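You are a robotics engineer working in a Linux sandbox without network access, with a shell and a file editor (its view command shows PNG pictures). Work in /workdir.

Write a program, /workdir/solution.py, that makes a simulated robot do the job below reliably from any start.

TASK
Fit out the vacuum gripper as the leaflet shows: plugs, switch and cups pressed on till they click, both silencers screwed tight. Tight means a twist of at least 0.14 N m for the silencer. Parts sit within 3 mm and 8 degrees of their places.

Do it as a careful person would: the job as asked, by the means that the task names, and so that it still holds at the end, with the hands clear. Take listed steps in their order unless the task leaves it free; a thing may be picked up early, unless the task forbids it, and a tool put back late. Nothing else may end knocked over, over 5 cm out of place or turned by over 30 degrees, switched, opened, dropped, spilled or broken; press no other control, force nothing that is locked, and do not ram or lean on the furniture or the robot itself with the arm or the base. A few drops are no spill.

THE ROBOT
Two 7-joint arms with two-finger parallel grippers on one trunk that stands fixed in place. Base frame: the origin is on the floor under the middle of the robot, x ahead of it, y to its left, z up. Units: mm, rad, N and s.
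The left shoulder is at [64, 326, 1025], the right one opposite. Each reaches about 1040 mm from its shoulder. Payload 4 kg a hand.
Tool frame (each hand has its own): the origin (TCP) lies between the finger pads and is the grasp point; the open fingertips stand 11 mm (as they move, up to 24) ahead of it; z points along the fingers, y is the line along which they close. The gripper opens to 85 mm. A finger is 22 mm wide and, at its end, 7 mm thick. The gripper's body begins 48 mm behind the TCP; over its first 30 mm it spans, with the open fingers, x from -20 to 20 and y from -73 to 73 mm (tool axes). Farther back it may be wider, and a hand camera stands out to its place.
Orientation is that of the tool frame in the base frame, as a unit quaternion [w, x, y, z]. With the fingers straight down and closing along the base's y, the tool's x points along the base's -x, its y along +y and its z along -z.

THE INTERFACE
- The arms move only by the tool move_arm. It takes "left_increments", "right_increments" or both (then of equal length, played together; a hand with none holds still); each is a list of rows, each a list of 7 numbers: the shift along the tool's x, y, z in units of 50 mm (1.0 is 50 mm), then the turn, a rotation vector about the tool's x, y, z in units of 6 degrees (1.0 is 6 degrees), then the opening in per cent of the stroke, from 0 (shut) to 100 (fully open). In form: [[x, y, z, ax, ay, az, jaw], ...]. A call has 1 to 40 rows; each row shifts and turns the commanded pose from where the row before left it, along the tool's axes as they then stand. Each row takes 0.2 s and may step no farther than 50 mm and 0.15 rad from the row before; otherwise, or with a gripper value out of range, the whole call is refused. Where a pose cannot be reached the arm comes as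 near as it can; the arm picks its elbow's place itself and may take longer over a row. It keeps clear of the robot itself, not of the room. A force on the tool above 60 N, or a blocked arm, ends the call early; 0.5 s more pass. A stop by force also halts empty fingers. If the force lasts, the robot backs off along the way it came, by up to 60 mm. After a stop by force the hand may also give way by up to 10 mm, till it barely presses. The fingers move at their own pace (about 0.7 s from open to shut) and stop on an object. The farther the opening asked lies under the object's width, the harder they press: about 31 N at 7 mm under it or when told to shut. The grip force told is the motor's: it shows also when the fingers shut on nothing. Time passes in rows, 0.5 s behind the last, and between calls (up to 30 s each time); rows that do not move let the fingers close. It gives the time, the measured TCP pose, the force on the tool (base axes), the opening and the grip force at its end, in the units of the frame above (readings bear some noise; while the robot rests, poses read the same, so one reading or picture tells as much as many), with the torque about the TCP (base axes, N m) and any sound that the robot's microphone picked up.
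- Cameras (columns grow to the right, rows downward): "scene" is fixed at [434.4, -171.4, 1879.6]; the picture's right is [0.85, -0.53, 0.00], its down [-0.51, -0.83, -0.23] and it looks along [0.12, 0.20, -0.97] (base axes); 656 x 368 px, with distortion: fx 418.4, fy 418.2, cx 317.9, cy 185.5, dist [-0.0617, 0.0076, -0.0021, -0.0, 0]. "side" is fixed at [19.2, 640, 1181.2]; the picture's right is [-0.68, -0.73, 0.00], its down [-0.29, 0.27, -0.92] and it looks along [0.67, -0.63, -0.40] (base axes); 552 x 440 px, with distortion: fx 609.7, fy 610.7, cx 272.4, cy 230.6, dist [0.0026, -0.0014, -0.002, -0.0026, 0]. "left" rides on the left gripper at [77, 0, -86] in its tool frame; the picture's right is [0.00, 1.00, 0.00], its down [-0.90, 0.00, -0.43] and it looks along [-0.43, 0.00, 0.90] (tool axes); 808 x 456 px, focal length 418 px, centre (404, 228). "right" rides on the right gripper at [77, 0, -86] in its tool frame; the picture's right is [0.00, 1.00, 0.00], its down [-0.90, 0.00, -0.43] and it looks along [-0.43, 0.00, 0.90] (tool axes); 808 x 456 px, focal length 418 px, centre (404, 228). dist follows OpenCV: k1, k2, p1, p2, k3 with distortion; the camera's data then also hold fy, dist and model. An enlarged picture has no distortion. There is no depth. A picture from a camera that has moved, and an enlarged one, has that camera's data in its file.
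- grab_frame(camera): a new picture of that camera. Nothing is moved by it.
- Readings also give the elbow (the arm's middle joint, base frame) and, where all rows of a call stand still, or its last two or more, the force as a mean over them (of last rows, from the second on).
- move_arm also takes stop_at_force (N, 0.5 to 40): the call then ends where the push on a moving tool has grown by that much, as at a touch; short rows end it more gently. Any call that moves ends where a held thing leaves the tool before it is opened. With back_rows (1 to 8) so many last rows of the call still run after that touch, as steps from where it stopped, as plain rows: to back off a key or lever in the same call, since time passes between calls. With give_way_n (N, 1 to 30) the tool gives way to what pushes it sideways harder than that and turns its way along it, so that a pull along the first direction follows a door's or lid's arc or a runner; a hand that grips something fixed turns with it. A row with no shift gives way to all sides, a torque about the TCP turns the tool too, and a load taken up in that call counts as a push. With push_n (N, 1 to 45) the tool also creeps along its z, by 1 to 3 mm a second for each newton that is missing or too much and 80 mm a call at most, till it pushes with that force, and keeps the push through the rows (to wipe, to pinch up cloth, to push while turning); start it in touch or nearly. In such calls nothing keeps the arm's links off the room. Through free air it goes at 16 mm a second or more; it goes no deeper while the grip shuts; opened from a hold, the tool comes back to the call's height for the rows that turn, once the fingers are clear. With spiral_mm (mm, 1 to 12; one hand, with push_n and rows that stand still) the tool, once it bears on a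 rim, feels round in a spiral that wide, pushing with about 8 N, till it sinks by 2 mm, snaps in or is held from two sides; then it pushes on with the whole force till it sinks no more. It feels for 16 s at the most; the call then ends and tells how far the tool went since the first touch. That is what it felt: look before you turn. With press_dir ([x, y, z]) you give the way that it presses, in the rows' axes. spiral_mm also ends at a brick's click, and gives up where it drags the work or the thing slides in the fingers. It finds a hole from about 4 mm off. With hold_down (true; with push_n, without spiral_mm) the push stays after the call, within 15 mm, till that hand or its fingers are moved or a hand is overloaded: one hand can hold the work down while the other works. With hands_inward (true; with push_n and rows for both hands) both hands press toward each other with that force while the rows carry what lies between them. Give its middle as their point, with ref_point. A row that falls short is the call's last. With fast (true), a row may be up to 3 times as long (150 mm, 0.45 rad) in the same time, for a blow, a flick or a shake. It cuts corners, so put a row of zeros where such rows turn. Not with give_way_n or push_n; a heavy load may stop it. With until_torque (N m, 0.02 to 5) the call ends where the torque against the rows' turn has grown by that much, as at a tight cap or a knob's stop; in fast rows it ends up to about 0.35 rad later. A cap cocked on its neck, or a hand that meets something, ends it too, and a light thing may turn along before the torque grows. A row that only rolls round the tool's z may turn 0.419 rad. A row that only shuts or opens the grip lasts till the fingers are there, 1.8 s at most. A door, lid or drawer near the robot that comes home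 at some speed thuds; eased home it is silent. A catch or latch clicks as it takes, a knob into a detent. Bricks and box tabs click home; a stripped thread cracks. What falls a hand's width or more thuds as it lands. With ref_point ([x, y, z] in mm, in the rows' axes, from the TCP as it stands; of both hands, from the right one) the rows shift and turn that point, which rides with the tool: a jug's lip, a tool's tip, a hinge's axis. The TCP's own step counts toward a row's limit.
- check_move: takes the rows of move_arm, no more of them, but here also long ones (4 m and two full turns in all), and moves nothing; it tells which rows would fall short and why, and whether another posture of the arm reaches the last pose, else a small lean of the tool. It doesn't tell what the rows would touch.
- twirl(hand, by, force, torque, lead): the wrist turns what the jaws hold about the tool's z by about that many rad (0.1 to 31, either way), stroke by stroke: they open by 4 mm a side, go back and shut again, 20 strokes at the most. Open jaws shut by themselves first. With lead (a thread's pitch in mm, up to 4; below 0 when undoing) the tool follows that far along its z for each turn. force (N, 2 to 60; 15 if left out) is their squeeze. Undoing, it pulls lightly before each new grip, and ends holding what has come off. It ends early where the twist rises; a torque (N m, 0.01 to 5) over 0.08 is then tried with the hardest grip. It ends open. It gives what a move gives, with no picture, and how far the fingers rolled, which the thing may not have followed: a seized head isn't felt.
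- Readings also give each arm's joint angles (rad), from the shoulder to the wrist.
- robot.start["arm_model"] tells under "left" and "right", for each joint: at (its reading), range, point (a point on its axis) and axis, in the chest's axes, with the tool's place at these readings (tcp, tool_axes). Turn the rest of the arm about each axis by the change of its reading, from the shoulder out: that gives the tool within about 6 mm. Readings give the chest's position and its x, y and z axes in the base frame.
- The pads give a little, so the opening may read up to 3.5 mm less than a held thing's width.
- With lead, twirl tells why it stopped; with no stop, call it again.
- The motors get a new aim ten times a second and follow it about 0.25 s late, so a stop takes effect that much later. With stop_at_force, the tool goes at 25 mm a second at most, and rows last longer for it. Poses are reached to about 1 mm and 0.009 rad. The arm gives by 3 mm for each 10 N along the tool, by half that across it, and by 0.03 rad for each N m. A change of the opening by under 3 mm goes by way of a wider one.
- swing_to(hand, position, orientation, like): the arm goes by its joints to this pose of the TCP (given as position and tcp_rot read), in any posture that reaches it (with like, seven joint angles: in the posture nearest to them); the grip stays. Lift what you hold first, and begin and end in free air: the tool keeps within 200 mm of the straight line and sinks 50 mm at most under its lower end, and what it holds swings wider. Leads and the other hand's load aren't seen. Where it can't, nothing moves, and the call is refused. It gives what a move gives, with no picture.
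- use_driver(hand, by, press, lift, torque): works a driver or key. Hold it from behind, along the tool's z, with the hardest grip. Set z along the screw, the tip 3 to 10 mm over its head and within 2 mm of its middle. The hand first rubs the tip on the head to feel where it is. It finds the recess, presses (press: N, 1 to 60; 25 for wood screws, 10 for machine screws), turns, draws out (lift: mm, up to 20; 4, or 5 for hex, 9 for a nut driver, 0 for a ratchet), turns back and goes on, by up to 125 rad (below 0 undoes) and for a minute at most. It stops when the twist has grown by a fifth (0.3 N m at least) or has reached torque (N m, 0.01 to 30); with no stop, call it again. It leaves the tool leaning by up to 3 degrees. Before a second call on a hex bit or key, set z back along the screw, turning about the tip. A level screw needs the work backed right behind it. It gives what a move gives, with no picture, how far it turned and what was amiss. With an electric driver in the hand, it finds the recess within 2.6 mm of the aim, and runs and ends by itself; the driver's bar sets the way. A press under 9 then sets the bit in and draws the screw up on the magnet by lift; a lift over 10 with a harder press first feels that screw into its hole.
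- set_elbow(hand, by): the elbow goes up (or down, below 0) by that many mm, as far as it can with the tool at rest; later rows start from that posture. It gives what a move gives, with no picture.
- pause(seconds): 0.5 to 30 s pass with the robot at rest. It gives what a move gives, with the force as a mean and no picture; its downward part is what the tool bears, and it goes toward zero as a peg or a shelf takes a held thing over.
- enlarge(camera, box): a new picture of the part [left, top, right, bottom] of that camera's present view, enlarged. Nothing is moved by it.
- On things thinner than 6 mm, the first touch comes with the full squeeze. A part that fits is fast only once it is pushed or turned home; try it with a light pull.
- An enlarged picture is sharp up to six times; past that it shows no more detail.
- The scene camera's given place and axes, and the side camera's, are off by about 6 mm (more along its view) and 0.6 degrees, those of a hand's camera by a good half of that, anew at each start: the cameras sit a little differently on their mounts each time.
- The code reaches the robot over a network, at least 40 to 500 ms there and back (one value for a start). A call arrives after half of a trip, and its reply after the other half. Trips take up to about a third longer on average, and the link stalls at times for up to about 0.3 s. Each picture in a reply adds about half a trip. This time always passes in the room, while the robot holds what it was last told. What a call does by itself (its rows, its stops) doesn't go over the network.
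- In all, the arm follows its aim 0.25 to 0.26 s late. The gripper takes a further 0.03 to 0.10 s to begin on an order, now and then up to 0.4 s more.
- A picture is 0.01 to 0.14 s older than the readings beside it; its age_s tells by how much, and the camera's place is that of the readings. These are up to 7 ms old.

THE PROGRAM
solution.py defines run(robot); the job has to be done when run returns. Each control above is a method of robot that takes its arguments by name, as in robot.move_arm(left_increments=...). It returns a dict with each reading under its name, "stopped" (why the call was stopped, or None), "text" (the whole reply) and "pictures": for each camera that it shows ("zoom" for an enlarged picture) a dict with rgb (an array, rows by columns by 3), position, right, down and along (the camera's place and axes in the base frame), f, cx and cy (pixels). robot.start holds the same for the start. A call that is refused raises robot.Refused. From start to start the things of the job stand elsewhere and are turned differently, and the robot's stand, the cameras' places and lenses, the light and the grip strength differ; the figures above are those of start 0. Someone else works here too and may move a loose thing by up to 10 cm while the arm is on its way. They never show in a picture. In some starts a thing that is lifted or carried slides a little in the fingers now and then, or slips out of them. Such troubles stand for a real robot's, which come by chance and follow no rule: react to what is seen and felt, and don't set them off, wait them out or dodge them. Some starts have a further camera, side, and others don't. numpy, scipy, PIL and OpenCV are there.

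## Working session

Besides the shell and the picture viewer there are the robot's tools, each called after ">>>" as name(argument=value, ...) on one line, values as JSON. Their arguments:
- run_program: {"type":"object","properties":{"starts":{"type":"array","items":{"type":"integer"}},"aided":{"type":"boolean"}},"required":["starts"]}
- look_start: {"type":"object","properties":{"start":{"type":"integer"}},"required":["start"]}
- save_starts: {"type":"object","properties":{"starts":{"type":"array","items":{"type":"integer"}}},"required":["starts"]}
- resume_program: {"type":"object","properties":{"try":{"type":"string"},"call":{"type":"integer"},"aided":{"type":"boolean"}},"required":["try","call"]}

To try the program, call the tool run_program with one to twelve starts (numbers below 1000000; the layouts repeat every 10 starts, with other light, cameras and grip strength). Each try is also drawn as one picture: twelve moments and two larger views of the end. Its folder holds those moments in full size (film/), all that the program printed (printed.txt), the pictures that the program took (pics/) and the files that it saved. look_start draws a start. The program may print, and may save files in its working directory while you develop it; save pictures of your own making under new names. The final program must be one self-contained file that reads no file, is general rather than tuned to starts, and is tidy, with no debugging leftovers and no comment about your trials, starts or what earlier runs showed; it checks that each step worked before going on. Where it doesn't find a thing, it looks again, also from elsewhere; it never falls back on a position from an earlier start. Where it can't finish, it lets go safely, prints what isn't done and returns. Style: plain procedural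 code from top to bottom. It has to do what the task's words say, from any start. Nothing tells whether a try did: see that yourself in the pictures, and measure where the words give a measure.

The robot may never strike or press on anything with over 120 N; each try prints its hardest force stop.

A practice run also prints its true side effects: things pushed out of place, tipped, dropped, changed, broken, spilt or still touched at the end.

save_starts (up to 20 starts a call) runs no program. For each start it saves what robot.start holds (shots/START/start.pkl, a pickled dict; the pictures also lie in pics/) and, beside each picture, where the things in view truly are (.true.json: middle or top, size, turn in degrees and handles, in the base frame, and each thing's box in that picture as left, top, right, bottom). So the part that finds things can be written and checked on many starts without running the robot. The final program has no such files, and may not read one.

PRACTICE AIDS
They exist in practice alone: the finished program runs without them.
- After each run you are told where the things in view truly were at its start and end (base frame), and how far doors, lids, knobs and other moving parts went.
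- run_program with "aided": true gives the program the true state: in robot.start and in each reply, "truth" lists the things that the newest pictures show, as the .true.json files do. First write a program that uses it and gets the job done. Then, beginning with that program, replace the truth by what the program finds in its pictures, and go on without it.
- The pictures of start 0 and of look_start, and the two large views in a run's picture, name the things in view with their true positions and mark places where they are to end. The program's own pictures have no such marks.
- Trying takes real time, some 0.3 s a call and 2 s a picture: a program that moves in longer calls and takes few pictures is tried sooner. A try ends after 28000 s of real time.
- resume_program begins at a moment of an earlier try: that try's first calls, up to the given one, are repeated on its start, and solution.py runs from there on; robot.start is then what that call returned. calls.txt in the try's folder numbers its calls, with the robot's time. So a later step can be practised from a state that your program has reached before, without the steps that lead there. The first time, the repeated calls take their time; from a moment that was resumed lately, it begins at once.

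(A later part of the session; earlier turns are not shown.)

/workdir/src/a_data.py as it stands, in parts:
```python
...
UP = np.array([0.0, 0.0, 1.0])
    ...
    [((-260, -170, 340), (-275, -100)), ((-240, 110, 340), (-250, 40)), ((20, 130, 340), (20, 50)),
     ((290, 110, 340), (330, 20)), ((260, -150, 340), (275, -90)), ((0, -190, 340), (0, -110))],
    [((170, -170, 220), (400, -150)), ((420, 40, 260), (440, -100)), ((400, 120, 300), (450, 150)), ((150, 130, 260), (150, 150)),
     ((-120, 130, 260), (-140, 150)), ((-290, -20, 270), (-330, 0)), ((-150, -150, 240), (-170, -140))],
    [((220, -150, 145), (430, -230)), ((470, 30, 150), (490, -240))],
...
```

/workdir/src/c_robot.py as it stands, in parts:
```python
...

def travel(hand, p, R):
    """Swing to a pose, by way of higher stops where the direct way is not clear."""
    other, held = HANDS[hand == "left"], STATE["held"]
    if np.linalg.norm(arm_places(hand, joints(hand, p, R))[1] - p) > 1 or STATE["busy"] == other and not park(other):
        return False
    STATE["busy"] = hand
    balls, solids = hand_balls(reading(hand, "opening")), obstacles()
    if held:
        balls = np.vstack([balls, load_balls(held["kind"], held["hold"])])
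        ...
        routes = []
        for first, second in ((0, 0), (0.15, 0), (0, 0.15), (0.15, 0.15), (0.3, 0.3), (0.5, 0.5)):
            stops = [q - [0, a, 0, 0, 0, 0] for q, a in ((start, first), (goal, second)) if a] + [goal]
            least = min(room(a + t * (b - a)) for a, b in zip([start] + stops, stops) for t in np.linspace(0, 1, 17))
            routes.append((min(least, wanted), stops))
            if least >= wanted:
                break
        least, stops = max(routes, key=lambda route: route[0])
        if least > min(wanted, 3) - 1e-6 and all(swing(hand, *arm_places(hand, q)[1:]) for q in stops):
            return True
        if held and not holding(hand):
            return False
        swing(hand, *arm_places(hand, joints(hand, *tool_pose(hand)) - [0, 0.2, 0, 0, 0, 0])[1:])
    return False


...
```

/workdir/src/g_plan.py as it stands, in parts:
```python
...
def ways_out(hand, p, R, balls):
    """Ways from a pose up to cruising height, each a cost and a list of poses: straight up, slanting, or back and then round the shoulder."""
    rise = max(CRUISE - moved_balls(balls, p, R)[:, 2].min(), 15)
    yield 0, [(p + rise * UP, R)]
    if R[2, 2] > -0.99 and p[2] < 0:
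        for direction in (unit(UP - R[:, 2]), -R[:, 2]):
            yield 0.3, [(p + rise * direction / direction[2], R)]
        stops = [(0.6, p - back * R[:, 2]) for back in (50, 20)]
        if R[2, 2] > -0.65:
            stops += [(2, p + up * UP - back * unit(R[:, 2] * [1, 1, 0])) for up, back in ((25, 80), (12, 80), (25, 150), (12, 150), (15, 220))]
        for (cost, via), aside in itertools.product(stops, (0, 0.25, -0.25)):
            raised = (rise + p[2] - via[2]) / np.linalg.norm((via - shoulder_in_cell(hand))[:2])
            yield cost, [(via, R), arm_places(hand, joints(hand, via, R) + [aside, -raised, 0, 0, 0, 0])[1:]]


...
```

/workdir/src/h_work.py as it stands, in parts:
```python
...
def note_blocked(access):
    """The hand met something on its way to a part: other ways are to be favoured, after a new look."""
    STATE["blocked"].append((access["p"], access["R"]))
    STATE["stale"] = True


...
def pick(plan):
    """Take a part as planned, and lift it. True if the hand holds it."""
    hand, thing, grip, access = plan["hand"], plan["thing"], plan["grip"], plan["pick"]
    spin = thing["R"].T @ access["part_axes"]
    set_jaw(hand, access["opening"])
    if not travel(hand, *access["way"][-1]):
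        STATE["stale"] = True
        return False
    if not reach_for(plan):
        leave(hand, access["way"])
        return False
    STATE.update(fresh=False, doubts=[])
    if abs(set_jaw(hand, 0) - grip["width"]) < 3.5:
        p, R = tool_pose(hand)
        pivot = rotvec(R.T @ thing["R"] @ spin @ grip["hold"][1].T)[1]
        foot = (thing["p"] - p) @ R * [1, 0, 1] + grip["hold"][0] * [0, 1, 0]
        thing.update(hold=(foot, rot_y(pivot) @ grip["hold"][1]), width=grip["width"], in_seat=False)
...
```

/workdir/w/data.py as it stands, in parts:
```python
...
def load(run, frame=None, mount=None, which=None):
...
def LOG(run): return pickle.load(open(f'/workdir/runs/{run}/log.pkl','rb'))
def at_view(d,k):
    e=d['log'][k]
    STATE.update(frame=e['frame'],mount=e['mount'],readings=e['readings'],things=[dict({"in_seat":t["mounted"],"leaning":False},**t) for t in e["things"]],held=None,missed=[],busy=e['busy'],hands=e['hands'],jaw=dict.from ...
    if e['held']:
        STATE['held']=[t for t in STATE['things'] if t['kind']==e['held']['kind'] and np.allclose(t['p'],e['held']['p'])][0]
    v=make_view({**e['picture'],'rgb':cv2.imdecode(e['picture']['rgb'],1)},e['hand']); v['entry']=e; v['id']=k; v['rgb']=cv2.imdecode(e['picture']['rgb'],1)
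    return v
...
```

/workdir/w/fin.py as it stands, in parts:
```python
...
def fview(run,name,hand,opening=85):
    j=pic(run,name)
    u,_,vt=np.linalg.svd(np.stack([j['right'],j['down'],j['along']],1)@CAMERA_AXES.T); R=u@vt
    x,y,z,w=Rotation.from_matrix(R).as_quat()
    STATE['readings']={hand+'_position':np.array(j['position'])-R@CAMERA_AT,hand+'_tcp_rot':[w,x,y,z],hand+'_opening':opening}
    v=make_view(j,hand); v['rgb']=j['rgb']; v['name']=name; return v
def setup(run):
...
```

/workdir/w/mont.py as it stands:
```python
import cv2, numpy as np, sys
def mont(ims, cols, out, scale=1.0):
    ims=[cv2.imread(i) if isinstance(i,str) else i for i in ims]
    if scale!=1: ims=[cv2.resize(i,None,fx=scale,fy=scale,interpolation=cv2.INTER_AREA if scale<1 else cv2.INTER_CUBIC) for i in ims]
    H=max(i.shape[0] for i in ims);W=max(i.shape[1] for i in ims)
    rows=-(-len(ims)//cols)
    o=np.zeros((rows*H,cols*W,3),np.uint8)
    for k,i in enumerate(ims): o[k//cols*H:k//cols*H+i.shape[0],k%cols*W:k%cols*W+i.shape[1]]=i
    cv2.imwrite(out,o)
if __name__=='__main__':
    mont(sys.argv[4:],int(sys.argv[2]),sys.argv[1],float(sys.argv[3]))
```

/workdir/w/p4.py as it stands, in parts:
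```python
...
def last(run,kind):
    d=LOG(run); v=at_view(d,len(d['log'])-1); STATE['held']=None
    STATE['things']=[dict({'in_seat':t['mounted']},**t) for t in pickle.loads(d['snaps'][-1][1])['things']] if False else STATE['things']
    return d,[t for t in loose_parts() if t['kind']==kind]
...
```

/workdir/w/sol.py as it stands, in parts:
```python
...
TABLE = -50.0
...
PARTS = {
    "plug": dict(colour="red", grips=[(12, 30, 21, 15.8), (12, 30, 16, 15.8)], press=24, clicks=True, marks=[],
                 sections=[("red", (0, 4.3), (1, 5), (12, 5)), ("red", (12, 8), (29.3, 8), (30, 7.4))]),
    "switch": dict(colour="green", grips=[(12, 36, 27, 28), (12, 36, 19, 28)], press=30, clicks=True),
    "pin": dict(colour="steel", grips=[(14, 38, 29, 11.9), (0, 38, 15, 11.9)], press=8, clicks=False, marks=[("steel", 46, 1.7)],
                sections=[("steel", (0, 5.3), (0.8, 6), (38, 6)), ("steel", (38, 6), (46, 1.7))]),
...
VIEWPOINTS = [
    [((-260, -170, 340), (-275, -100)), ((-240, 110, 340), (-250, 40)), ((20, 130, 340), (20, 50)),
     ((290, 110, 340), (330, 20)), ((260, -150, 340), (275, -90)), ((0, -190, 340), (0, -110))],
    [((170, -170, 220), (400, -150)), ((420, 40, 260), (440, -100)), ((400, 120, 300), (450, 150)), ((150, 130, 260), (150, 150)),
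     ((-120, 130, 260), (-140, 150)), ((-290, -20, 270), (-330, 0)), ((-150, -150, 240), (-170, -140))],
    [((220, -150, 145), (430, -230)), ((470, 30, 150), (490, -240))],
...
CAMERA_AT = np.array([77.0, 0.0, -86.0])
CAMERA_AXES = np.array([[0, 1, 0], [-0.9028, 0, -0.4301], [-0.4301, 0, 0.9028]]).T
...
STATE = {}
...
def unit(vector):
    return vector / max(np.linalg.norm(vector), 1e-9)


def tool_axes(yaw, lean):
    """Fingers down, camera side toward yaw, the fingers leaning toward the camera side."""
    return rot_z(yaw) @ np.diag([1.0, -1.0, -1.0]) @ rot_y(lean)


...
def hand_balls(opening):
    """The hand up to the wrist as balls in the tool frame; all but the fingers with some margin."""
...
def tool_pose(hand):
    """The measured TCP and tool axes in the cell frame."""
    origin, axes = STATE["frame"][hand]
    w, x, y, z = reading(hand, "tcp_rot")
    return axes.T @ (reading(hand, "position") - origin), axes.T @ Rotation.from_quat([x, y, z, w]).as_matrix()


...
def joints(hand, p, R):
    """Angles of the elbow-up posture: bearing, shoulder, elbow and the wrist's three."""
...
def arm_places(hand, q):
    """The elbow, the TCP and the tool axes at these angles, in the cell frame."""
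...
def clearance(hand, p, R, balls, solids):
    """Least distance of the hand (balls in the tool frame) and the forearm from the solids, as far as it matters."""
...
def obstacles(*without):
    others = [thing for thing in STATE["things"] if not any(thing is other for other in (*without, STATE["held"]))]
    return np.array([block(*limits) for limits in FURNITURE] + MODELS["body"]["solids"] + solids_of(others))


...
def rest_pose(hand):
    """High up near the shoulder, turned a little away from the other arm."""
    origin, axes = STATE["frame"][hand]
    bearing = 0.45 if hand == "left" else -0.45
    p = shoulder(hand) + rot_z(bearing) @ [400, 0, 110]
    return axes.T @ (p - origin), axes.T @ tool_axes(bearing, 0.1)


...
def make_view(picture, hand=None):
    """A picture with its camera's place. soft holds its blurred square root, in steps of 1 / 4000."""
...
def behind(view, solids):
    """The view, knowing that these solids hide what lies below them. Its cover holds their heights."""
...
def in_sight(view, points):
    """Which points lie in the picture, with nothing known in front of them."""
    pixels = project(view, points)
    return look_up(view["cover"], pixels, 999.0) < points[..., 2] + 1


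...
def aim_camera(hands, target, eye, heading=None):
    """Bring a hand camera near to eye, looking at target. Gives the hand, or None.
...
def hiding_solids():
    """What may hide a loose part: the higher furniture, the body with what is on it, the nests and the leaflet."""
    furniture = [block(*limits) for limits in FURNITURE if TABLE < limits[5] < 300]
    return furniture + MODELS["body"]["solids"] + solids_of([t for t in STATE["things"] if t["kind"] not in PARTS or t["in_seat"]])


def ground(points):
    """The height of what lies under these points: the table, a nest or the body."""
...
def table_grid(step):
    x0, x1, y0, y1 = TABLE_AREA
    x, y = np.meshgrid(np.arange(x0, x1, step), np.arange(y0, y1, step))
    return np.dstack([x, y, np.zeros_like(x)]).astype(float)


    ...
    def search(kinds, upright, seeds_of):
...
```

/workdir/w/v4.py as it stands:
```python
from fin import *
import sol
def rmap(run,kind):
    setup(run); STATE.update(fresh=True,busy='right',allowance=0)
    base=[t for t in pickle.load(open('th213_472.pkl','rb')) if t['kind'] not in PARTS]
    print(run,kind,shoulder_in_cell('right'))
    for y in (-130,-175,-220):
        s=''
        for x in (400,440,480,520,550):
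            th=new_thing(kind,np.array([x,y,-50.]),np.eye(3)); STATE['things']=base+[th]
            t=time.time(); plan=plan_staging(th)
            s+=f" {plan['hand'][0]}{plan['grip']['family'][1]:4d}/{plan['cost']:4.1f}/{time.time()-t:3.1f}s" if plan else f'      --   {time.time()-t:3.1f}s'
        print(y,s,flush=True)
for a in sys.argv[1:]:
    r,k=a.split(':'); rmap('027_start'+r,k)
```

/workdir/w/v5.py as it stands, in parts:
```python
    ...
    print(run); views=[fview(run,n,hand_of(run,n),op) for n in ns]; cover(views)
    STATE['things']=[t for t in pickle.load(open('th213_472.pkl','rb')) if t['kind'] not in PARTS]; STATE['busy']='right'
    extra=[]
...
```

```bash
cd /workdir && grep -n '>> things' runs/028_start164/trace.txt | sed 's/  */ /g; s/\[ /[/g' | cut -c1-520; cd w; cat > v6.py <<'E'
from data import *
d=LOG('028_start172'); at_view(d,58); STATE['held']=None
h='right'
def pose(p,y,l): return np.array(p),tool_axes(np.radians(y),np.radians(l))
e=d['log'][59]; STATE['readings']=e['readings']; goal=joints(h,*tool_pose(h)); print(goal, e['readings']['right_joint angles'])
start=joints(h,*rest_pose(h))-[0,.15,0,0,0,0]; print(start)
balls=hand_balls(49.5); solids=obstacles()
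a,b=arm_places(h,start)[1],arm_places(h,goal)[1]
for t in np.linspace(0,1,21):
    q=start+t*(goal-start); _,p,R=arm_places(h,q)
    print(round(t,2),q-goal,p.round(),round(clearance(h,p,R,balls,solids)),round(np.linalg.norm(np.cross(p-a,unit(b-a)))))
E
python3 v6.py
```

```text
34:>> things 10 views; missing {} lea[-36 209]:0.95 lef[-185 -45]:0.86 rig[235 -40]:0.74 cup[71 -105]:0.96 plu[90 -180]:0.89 cup[197 -142]:0.86 cup[369 60]:0.84 cup[-176 -148]:0.83 car[-21 -136]:0.81 plu[207 -216]:0.80 car[-103 -188]:0.77 swi[343 -116]:0.66 sle[-235 138]:0.95 sle[129 -131]:0.89 sle[-307 -185]:0.88 sle[208 79]:0.85 sil[300 143]:0.78 sil[-291 -68]:0.76 pin[-149 49]:0.69 pin[-231 4]:0.67
69:>> things 6 views; missing {} lea[-36 209]:0.95 lef[-185 -45]:0.86 rig[235 -40]:0.74 cup[72 -105]:0.90 cup[-176 -148]:0.85 cup[369 60]:0.85 cup[197 -142]:0.83 plu[90 -181]:0.77 car[-21 -135]:0.76 car[-102 -189]:0.67 swi[343 -116]:0.67 plu[206 -216]:0.62 sle[-235 138]:0.94 sle[208 79]:0.89 sle[129 -131]:0.89 sle[-307 -185]:0.86 sil[300 143]:0.78 sil[-291 -68]:0.75 pin[-231 4]:0.67 pin[234 -90]L:0.44
86:>> things 13 views; missing {} lea[-36 209]:0.95 lef[-185 -45]:0.86 rig[235 -40]:0.74 cup[197 -142]:0.93 cup[72 -105]:0.91 cup[369 60]:0.90 cup[-176 -148]:0.89 plu[207 -216]:0.83 car[-21 -136]:0.77 plu[90 -181]:0.77 car[-102 -189]:0.75 swi[343 -116]:0.72 sle[-235 138]:0.93 sle[208 79]:0.90 sle[129 -131]:0.88 sle[-307 -185]:0.85 sil[300 143]:0.81 sil[-291 -68]:0.74 pin[-231 4]:0.62 pin[458 -206]:0.46
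93:>> things 15 views; missing {} lea[-36 209]:0.95 lef[-185 -45]:0.86 rig[235 -40]:0.74 cup[197 -142]:0.93 cup[72 -105]:0.91 cup[369 60]:0.90 cup[-176 -148]:0.89 plu[207 -216]:0.86 car[-21 -136]:0.77 plu[90 -181]:0.77 car[-102 -189]:0.75 swi[343 -116]:0.72 sle[-235 138]:0.93 sle[208 79]:0.90 sle[129 -131]:0.88 sle[-307 -185]:0.85 sil[300 143]:0.81 sil[-291 -68]:0.74 pin[458 -205]:0.74 pin[-231 4]:0.62
157:>> things 6 views; missing {'cartridge': 1, 'cup': 1} lea[-36 209]:0.95 lef[-185 -45]:0.86 rig[235 -40]:0.74 cup[72 -105]:0.91 cup[369 60]:0.86 cup[-176 -148]:0.81 car[-21 -136]:0.78 swi[343 -116]:0.72 plu[206 -216]:0.71 plu[90 -181]:0.63 sle[-235 138]:0.95 sle[208 79]:0.90 sle[129 -131]:0.87 sle[-307 -185]:0.84 sil[300 143]:0.80 sil[-291 -68]:0.76 pin[-231 4]:0.65 pin[419 -21]:0.55
174:>> things 13 views; missing {'cartridge': 1} lea[-36 209]:0.95 lef[-185 -45]:0.86 rig[235 -40]:0.74 cup[369 60]:0.91 cup[72 -105]:0.91 cup[-176 -148]:0.88 car[-21 -136]:0.78 plu[206 -216]:0.71 swi[343 -116]:0.70 cup[489 -190]:0.62 plu[90 -181]:0.61 sle[-235 138]:0.93 sle[129 -131]:0.90 sle[207 79]:0.87 sle[-307 -185]:0.87 sil[300 143]:0.82 sil[-291 -69]:0.75 pin[419 -21]:0.68 pin[-231 4]:0.62
181:>> things 15 views; missing {'cartridge': 1} lea[-36 209]:0.95 lef[-185 -45]:0.86 rig[235 -40]:0.74 cup[369 60]:0.91 cup[72 -105]:0.91 cup[-176 -148]:0.88 cup[489 -190]:0.82 plu[207 -217]:0.81 car[-21 -136]:0.78 swi[343 -116]:0.71 plu[90 -181]:0.61 sle[-235 138]:0.93 sle[129 -131]:0.90 sle[207 79]:0.87 sle[-307 -185]:0.87 sil[300 143]:0.82 sil[-291 -69]:0.75 pin[419 -21]:0.68 pin[-231 4]:0.62
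239:>> things 6 views; missing {'switch': 1} lea[-36 209]:0.95 lef[-185 -45]:0.86 rig[235 -40]:0.74 cup[72 -105]:0.93 cup[369 60]:0.86 cup[-176 -148]:0.85 car[-21 -136]:0.78 cup[-107 -153]L:0.69 plu[90 -181]:0.60 sle[-235 138]:0.93 sle[129 -131]:0.91 sle[-307 -185]:0.87 sle[208 79]:0.86 sil[300 143]:0.78 sil[-291 -68]:0.76 pin[-231 4]:0.70 car[-102 -189]:0.55 plu[207 -217]:0.55 pin[419 -20]:0.48
256:>> things 13 views; missing {'switch': 1} lea[-36 209]:0.95 lef[-185 -45]:0.86 rig[235 -40]:0.74 cup[72 -105]:0.93 cup[369 60]:0.92 cup[-176 -148]:0.90 car[-21 -136]:0.78 cup[-107 -154]L:0.72 plu[90 -181]:0.59 sle[-235 138]:0.93 sle[129 -131]:0.89 sle[207 79]:0.87 sle[-307 -185]:0.86 sil[300 143]:0.83 sil[-291 -69]:0.76 pin[419 -20]:0.67 pin[-231 3]:0.63 plu[207 -217]:0.56 car[-102 -189]:0.55
263:>> things 15 views; missing {} lea[-36 209]:0.95 lef[-185 -45]:0.86 rig[235 -40]:0.74 cup[72 -105]:0.93 cup[369 60]:0.92 cup[-176 -148]:0.90 plu[207 -216]:0.79 car[-21 -136]:0.78 swi[485 -211]:0.65 cup[-107 -154]L:0.72 plu[90 -181]:0.59 sle[-235 138]:0.93 sle[129 -131]:0.89 sle[207 79]:0.87 sle[-307 -185]:0.86 sil[300 143]:0.83 sil[-291 -69]:0.76 pin[419 -20]:0.67 pin[-231 3]:0.63 car[-102 -189]:0.55
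[ 0.37  0.67  2.26 -0.17 -0.91  0.03] [0.342, 0.672, -0.031, 2.264, 0.164, -0.911, -0.012]
[-0.45 -0.02  1.44  0.    1.47 -0.  ]
0.0 [-0.82 -0.69 -0.83  0.17  2.39 -0.03] [ 459. -319.  403.] 99 0
0.05 [-0.78 -0.66 -0.79  0.16  2.27 -0.03] [ 459. -286.  383.] 99 32
0.1 [-0.74 -0.62 -0.74  0.15  2.15 -0.03] [ 456. -254.  363.] 99 60
0.15 [-0.7  -0.59 -0.7   0.14  2.03 -0.03] [ 450. -223.  343.] 99 86
0.2 [-0.66 -0.55 -0.66  0.14  1.91 -0.03] [ 440. -195.  323.] 99 108
0.25 [-0.61 -0.52 -0.62  0.13  1.79 -0.03] [ 427. -168.  304.] 99 127
0.3 [-0.57 -0.48 -0.58  0.12  1.67 -0.02] [ 412. -144.  285.] 99 143
0.35 [-0.53 -0.45 -0.54  0.11  1.55 -0.02] [ 394. -121.  266.] 94 155
0.4 [-0.49 -0.41 -0.5   0.1   1.43 -0.02] [ 373. -102.  248.] 48 164
0.45 [-0.45 -0.38 -0.45  0.09  1.31 -0.02] [350. -86. 231.] 43 168
0.5 [-0.41 -0.35 -0.41  0.08  1.19 -0.02] [325. -72. 215.] 43 169
0.55 [-0.37 -0.31 -0.37  0.08  1.07 -0.02] [298. -62. 200.] 45 166
0.6 [-0.33 -0.28 -0.33  0.07  0.95 -0.01] [270. -55. 186.] 50 160
0.65 [-0.29 -0.24 -0.29  0.06  0.84 -0.01] [241. -51. 173.] 56 150
0.7 [-0.25 -0.21 -0.25  0.05  0.72 -0.01] [211. -50. 161.] 67 137
0.75 [-0.2  -0.17 -0.21  0.04  0.6  -0.01] [181. -53. 150.] 85 120
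0.8 [-0.16 -0.14 -0.17  0.03  0.48 -0.01] [151. -60. 141.] 99 101
0.85 [-0.12 -0.1  -0.12  0.03  0.36 -0.01] [121. -69. 134.] 99 79
0.9 [-0.08 -0.07 -0.08  0.02  0.24 -0.  ] [ 92. -81. 128.] 98 55
0.95 [-0.04 -0.03 -0.04  0.01  0.12 -0.  ] [ 64. -97. 124.] 91 28
1.0 [-0.  0.  0.  0. -0.  0.] [  38. -114.  121.] 94 0
```

```bash
cd /workdir/w && grep -n '#241' ../runs/028_start172/trace.txt; ls ../runs/028_start172/film ../runs/028_start172/pics | head -30; python3 - <<'E'
import cv2,numpy as np
from mont import mont
r='/workdir/runs/027_start213/pics/'
a=cv2.imread(r+'000_scene.png'); 
import glob
ims=[cv2.resize(cv2.imread(sorted(glob.glob('/workdir/runs/028_start172/film/*'))[-2]),(808,456)),cv2.imread(r+'493_right.png'),cv2.imread(r+'486_right.png'),cv2.resize(cv2.imread('/workdir/start0/pics/000_side.png'),(808,456))]
mont(ims,2,'o.png',1)
E
```

```text
223:  #241 t667.1 sw r [ 405.6 -186.1  195.1] y100 l14 op 70.1 g3  dq [-0.37 -0.4   0.09 -0.42  0.16  1.63  0.13]  {'stopped': 'stopped (right hand): the force on the tool passed its limit at 63 N (the readings are from after the stop); t', 'stopped (right hand)': 'the force on the tool passed its limit at 63 N (the readings are from after the stop); the commanded pose is n'}
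../runs/028_start172/film:
00_0s.png
01_45s.png
02_81s.png
03_124s.png
04_197s.png
05_271s.png
06_381s.png
07_478s.png
08_663s.png
09_949s.png
10_1053s.png
11_1209s.png

../runs/028_start172/pics:
000_left.json
000_left.png
000_right.json
000_right.png
000_scene.json
000_scene.png
000_side.json
000_side.png
010_right.json
010_right.png
014_right.json
014_right.png
018_right.json
018_right.png
022_right.json
```

View /workdir/w/o.png

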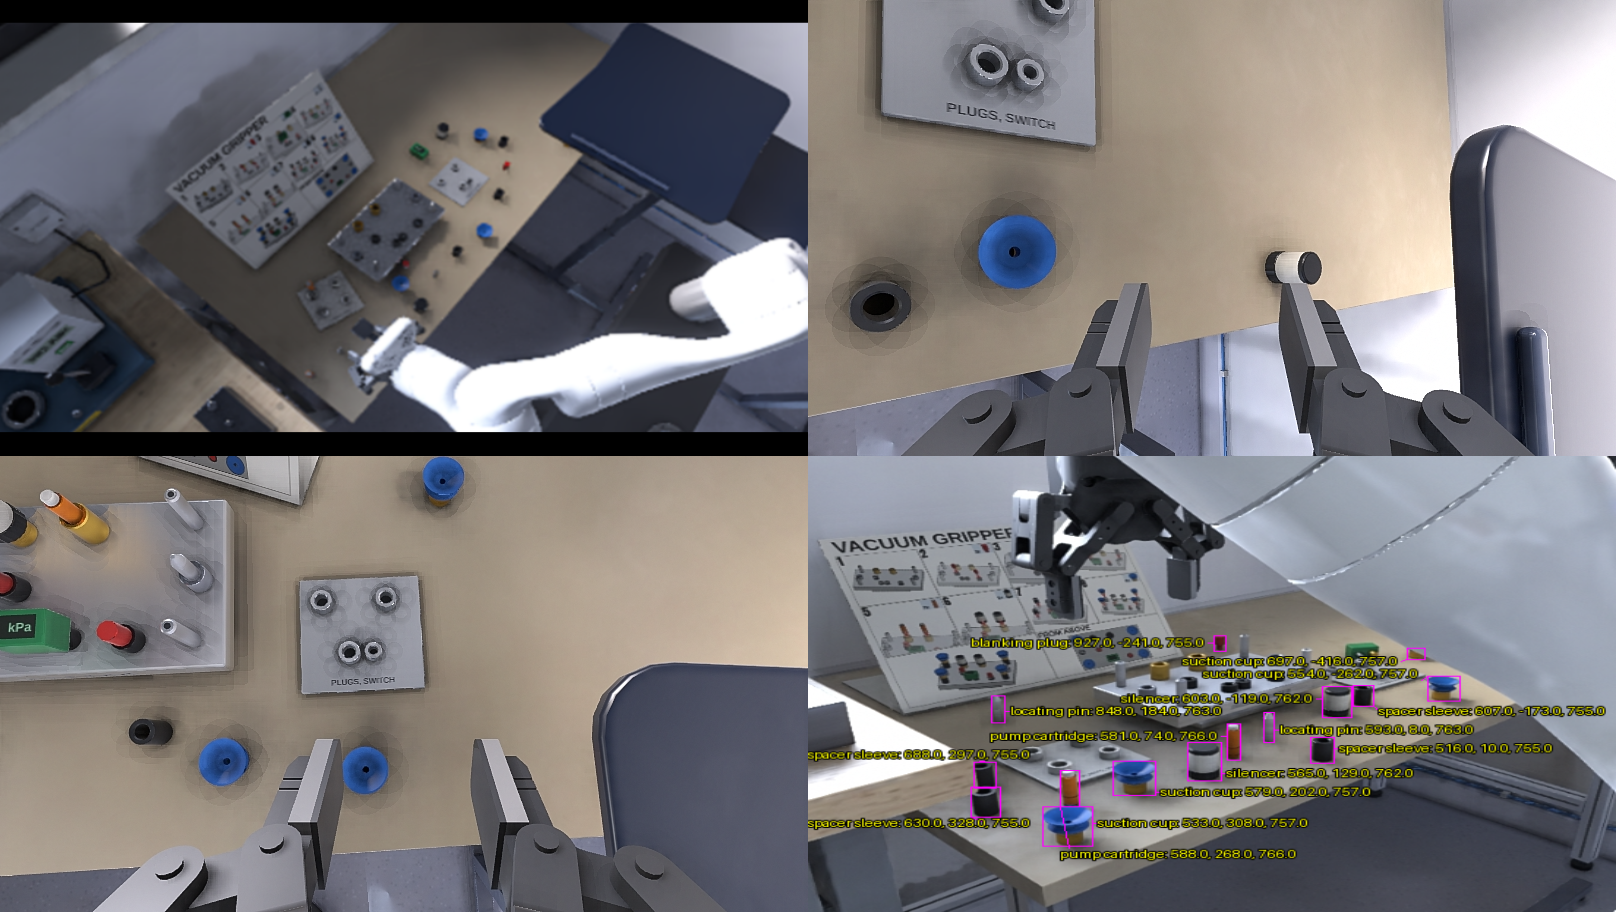

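```bash
cd /workdir/w && cat > v7.py <<'E'
from data import *
import glob,re
pat=re.compile(r'#(\d+) t([\d.]+) (\w\w) (\w) \[([^\]]*)\] y(-?\d+) l(-?\d+)')
big=[]
for f in sorted(glob.glob('/workdir/runs/02*/trace.txt')+glob.glob('/workdir/runs/01[89]*/trace.txt')):
    L=[l for l in open(f) if pat.search(l)]
    if not any(' sw ' in l and 'stopped' in l for l in L): continue
    d=pickle.load(open(f.replace('trace.txt','log.pkl'),'rb')); STATE.update(frame=d['frame'],held=None); last={}
    for l in L:
        m=pat.search(l); h='right' if m[4]=='r' else 'left'
        p=np.array(m[5].split(),float); R=tool_axes(np.radians(float(m[6])),np.radians(float(m[7])))
        q=joints(h,p,R)
        if m[3]=='sw' and 'stopped' in l and h in last:
            dq=np.array(re.search(r'dq \[([^\]]*)\]',l)[1].split(),float); s=1 if h=='right' else -1
            rest=np.array([s*dq[0],dq[1],dq[3],-s*dq[4],dq[5],-s*dq[6]]); total=q-rest-last[h][0]
            print(f.split('/')[3],m[1],'total',total,'share',np.where(abs(total)>.25,(q-last[h][0])/total,np.nan),'j3',dq[2],'dt %.1f'%(float(m[2])-last[h][1]))
        last[h]=(q,float(m[2]))
E
python3 v7.py
```

```text
019_start101 211 total [-0.56  0.43 -0.82  0.07  0.7   0.15] share [0.66 0.65 0.66  nan 0.66  nan] j3 -0.01 dt 3.3
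019_start101 419 total [-0.01 -0.2   0.   -0.01 -0.01  0.01] share [nan nan nan nan nan nan] j3 0.01 dt 2.5
019_start101 420 total [-0.01 -0.2   0.   -0.03  0.    0.02] share [nan nan nan nan nan nan] j3 0.03 dt 2.5
019_start101 421 total [-0.02 -0.19 -0.02 -0.03  0.02  0.02] share [nan nan nan nan nan nan] j3 0.04 dt 2.5
019_start101 422 total [-0.   -0.2   0.   -0.02 -0.01  0.02] share [nan nan nan nan nan nan] j3 0.02 dt 2.5
019_start101 423 total [-0.01 -0.2   0.   -0.03 -0.01  0.03] share [nan nan nan nan nan nan] j3 0.04 dt 2.4
019_start101 424 total [-0.02 -0.2   0.   -0.03 -0.01  0.01] share [nan nan nan nan nan nan] j3 0.03 dt 2.5
019_start101 425 total [-0.01 -0.2   0.   -0.04 -0.01  0.04] share [nan nan nan nan nan nan] j3 0.04 dt 2.4
019_start101 426 total [-0.02 -0.19 -0.01 -0.02  0.02  0.01] share [nan nan nan nan nan nan] j3 0.03 dt 2.5
019_start101 427 total [-0.02 -0.2   0.   -0.04 -0.01  0.03] share [nan nan nan nan nan nan] j3 0.04 dt 2.4
019_start101 428 total [-0.01 -0.2   0.01 -0.03 -0.01  0.03] share [nan nan nan nan nan nan] j3 0.03 dt 2.4
020_start122 118 total [ 0.58 -0.02  0.04 -0.13 -0.48 -1.47] share [0.97  nan  nan  nan 0.94 0.97] j3 -0.03 dt 5.1
021_start135 553 total [ 0.62 -0.06  0.1   0.   -0.04 -0.16] share [1.02  nan  nan  nan  nan  nan] j3 0.01 dt 2.9
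021_start136 591 total [-0.38 -0.33  0.61 -0.01 -0.28  0.17] share [0.97 1.   1.    nan 1.    nan] j3 0.02 dt 2.7
028_start166 117 total [ 1.28 -0.04  0.2  -0.31 -0.28 -0.3 ] share [0.95  nan  nan 0.9  0.96 0.97] j3 0.02 dt 3.8
028_start169 49 total [-1.12  0.09 -0.38  0.94  1.48  1.25] share [0.77  nan 1.34 0.77 0.93 0.68] j3 0.01 dt 4.9
028_start172 241 total [ 0.52  0.75  0.68  0.3  -2.21 -0.43] share [0.28 0.46 0.38 0.47 0.26 1.3 ] j3 0.09 dt 3.7/workdir/w/v7.py:16: RuntimeWarning: invalid value encountered in divide
  print(f.split('/')[3],m[1],'total',total,'share',np.where(abs(total)>.25,(q-last[h][0])/total,np.nan),'j3',dq[2],'dt %.1f'%(float(m[2])-last[h][1]))
```

```bash
cd /workdir/w && cat > v8.py <<'E'
from fin import *
import sol
def fake(h,p,R,op):
    o,A=STATE['frame'][h]; x,y,z,w=Rotation.from_matrix(A@R).as_quat()
    STATE['readings']={h+'_position':o+A@p,h+'_tcp_rot':[w,x,y,z],h+'_opening':op}
    C=A@R@CAMERA_AXES
    return make_view(dict(rgb=np.zeros((456,808,3),np.uint8),f=418,cx=404,cy=228,position=o+A@(p+R@CAMERA_AT),right=C[:,0],down=C[:,1],along=C[:,2]),h)
def poses(places):
    got=[]
    def tr(h,p,R): got.append((h,p,R)); STATE['busy']=h; return True
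    sol.travel=tr
    for eye,target in places: aim_camera(STATE['hands'],np.array([*target,TABLE]),np.array(eye,float))
    return got
if __name__=='__main__':
  VP=eval(sys.argv[1]) if len(sys.argv)>1 else VIEWPOINTS
  ims=[]; g=table_grid(4); g[...,2]=-35
  for s in (210,212,211,214,216,219):
    setup(f'027_start{s}'); STATE['things']=[t for t in pickle.load(open('th213_472.pkl','rb')) if t['kind'] not in PARTS]; STATE['busy']='right'
    STATE['things'][0]['p'][1]=200
    P=[poses(r) for r in VP]; g[...,2]=ground(g)+15
    for n,op in ((1,49),(1,85),(9,49),(9,85)):
        c=sum(in_sight(behind(fake(*x,op),hiding_solids()),g).astype(int) for r in P[:n] for x in r)
        im=np.array([(0,0,255),(0,200,255),(90,170,90),(60,110,60)],np.uint8)[np.minimum(c,3)][::-1]
        im=cv2.resize(im,None,fx=1.5,fy=1.5,interpolation=cv2.INTER_NEAREST); cv2.putText(im,f'{s} r{n} op{op}',(90,20),0,.5,(255,255,255),1); im[:,-3:]=0; im[-3:]=0
        ims.append(im)
  mont(ims,4,'o.png',1)
E
python3 v8.py
```

```text
(no output)
```

View /workdir/w/o.png

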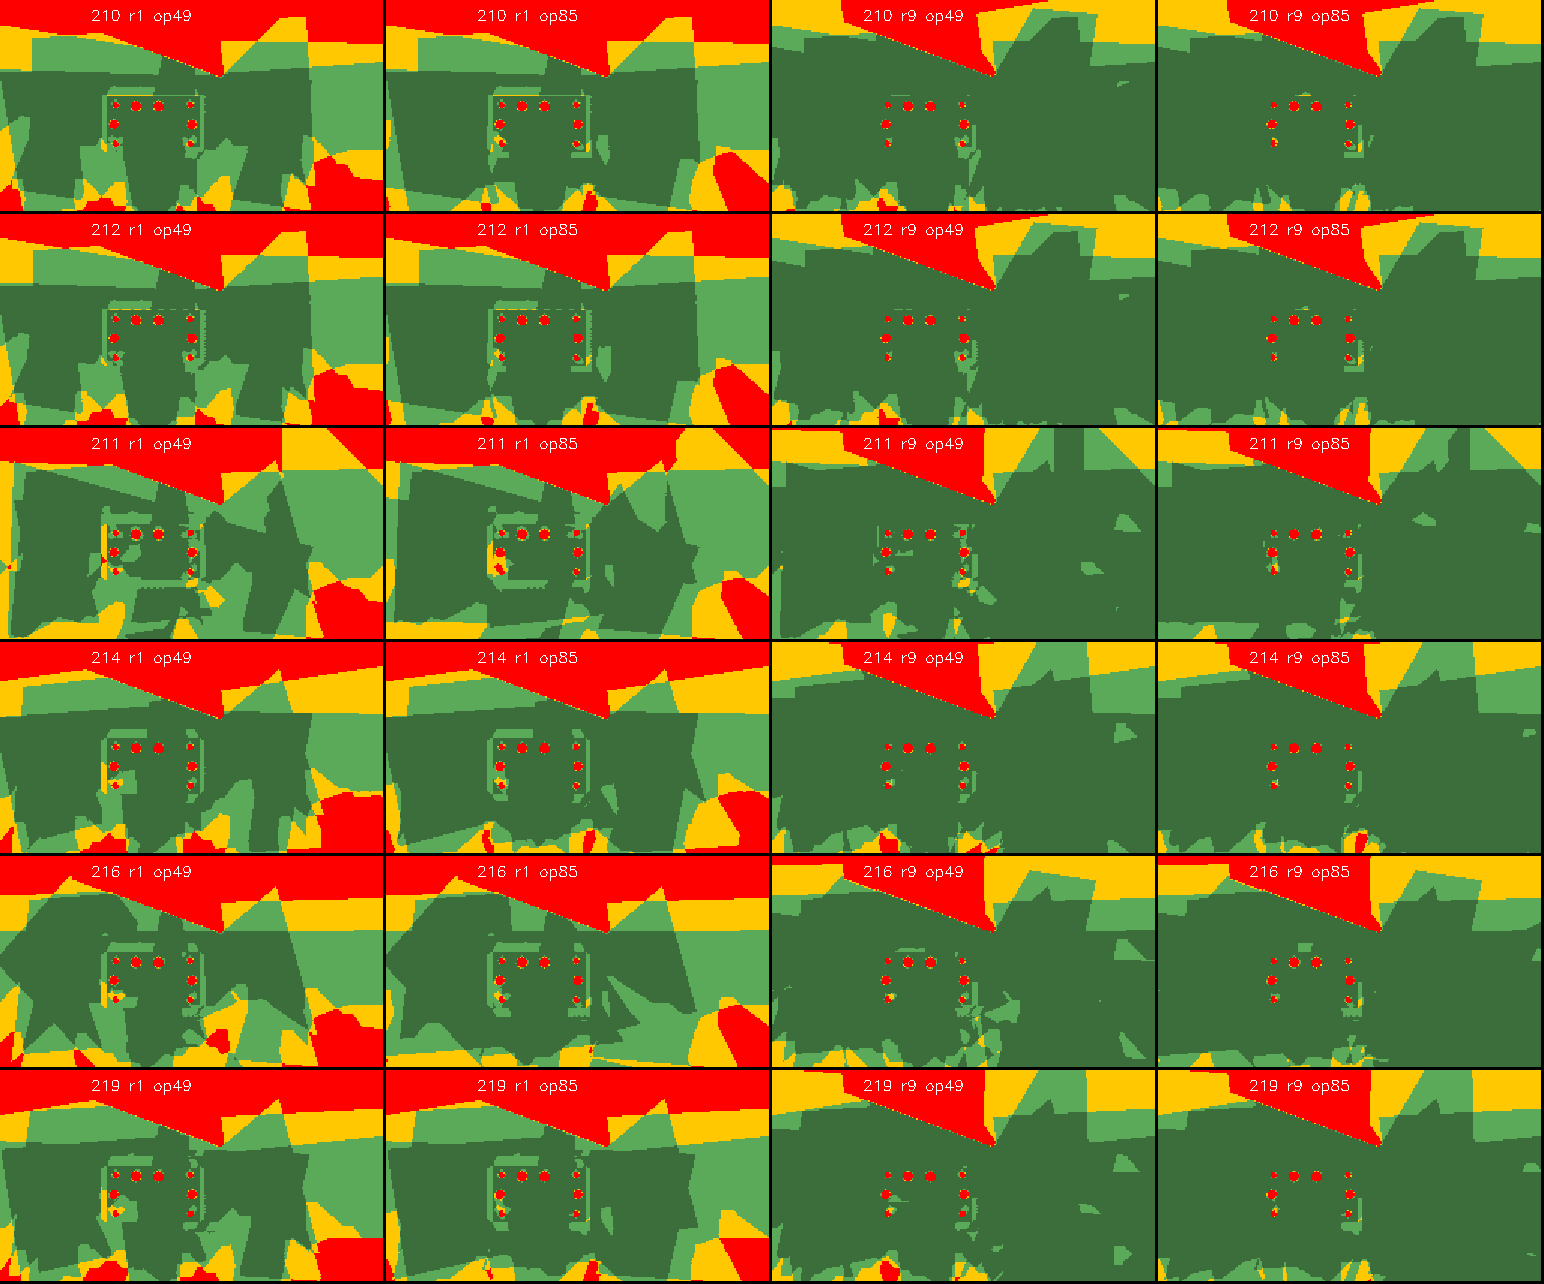

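```bash
cd /workdir && python3 - <<'E'
def sub(f,a,b):
    s=open(f).read(); assert s.count(a)==1,(f,a,s.count(a)); open(f,'w').write(s.replace(a,b))
sub('src/a_data.py','''((260, -150, 340), (275, -90)), ((0, -190, 340), (0, -110))],''','''((260, -150, 340), (275, -90)), ((110, -215, 300), (120, -225)),
     ((0, -190, 340), (0, -110)), ((-170, -215, 300), (-180, -225))],''')
sub('src/a_data.py','''((-150, -150, 240), (-170, -140))],''','''((-150, -150, 240), (-170, -140)),
     ((-20, -190, 260), (-20, -225))],''')
c='src/c_robot.py'
sub(c,'''def travel(hand, p, R):''','''def in_stages(start, stops):
    """These stops, with more of them where they lie far apart: a long swing may stray from the way that was checked."""
    for a, b in zip([start] + stops, stops):
        yield from np.linspace(a, b, 2 + int(np.abs(b - a)[[0, 4]].max() / 1.2))[1:]


def travel(hand, p, R):''')
sub(c,'for q in stops):','for q in in_stages(start, stops)):')
g='src/g_plan.py'
sub(g,'''        stops = [(0.6, p - back * R[:, 2]) for back in (50, 20)]
        if R[2, 2] > -0.65:
            stops += [(2, p + up * UP - back * unit(R[:, 2] * [1, 1, 0])) for up, back in ((25, 80), (12, 80), (25, 150), (12, 150), (15, 220))]
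        for (cost, via), aside in itertools.product(stops, (0, 0.25, -0.25)):
            raised = (rise + p[2] - via[2]) /''','''        stops = [(0.6, rise, p - back * R[:, 2]) for back in (50, 20)]
        for up, back in ((25, 80), (12, 80), (25, 150), (12, 150), (15, 220)) if R[2, 2] > -0.65 else ():
            stops.append((2, rise + 100, p + up * UP - back * unit(R[:, 2] * [1, 1, 0])))
        for (cost, lift, via), aside in itertools.product(stops, (0, 0.25, -0.25)):
            raised = (lift + p[2] - via[2]) /''')
sub('src/h_work.py','''    if not travel(hand, *access["way"][-1]):
        STATE["stale"] = True
        return False
    if not reach_for''','''    if not travel(hand, *access["way"][-1]):
        note_blocked(access)
        return False
    if not reach_for''')
E
./build.sh; cp w/solution_v7.py solution.py; cd w; python3 v8.py;  (python3 v4.py 213:silencer 210:plug > a.txt &  python3 v4.py 212:cup 214:sleeve > b.txt; wait); cat a.txt b.txt
```

```text
longest line 151
027_start213 silencer [ 244.96 -659.29  234.89]
-130  r -30/ 3.2/1.6s r -34/ 3.5/1.7s r -34/ 3.6/1.8s r -34/ 3.8/1.7s r -38/ 3.9/1.7s
-175  r -45/ 4.2/2.2s r -53/ 5.9/6.5s r -57/ 7.6/7.7s r -53/ 7.5/9.9s r -53/ 7.9/7.2s
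-220  r -45/ 4.2/2.0s r -53/ 6.0/6.1s r -57/ 9.3/6.4s r  64/11.3/7.8s r  68/12.3/5.8s
027_start210 plug [ 297.46 -658.6   234.6 ]
-130  r -30/ 3.6/1.6s r -30/ 3.7/1.3s r -30/ 3.7/1.3s r -30/ 3.9/1.5s r -30/ 3.8/1.2s
-175  r -38/ 4.7/2.7s r -45/ 8.4/4.3s r -53/ 8.6/8.9s r -53/ 8.6/8.8s r -45/ 8.5/2.8s
-220  r -38/ 4.7/2.2s r -45/ 9.5/2.9s r  58/ 9.6/6.6s r  64/10.8/5.5s r  64/11.3/4.0s
027_start212 cup [ 295.81 -660.04  234.72]
-130  r -30/ 3.4/1.6s r -30/ 3.4/1.4s r -34/ 3.6/1.5s r -34/ 3.5/1.4s r -34/ 3.7/1.4s
-175  r -45/ 4.3/2.3s r -53/ 5.9/6.7s r -57/ 9.2/7.9s r -53/ 9.6/8.6s r  68/12.0/5.7s
-220  r -45/ 4.3/2.0s r -53/ 5.9/5.7s r -57/ 9.4/5.9s r  64/10.8/5.1s r  68/12.1/3.7s
027_start214 sleeve [ 256.73 -542.58  234.53]
-130  r -30/ 2.7/0.9s r -30/ 2.8/0.9s r -30/ 2.9/1.0s r -30/ 2.9/1.1s r -30/ 2.9/1.1s
-175  r -45/ 4.1/2.3s r -45/ 4.1/2.1s r -45/ 4.2/2.1s r -45/ 4.2/2.2s r -45/ 4.2/2.1s
-220  r -45/ 4.0/1.6s r -49/ 4.5/3.4s r -53/ 7.9/7.8s r -53/ 8.0/8.2s r -53/ 8.0/7.8s
```

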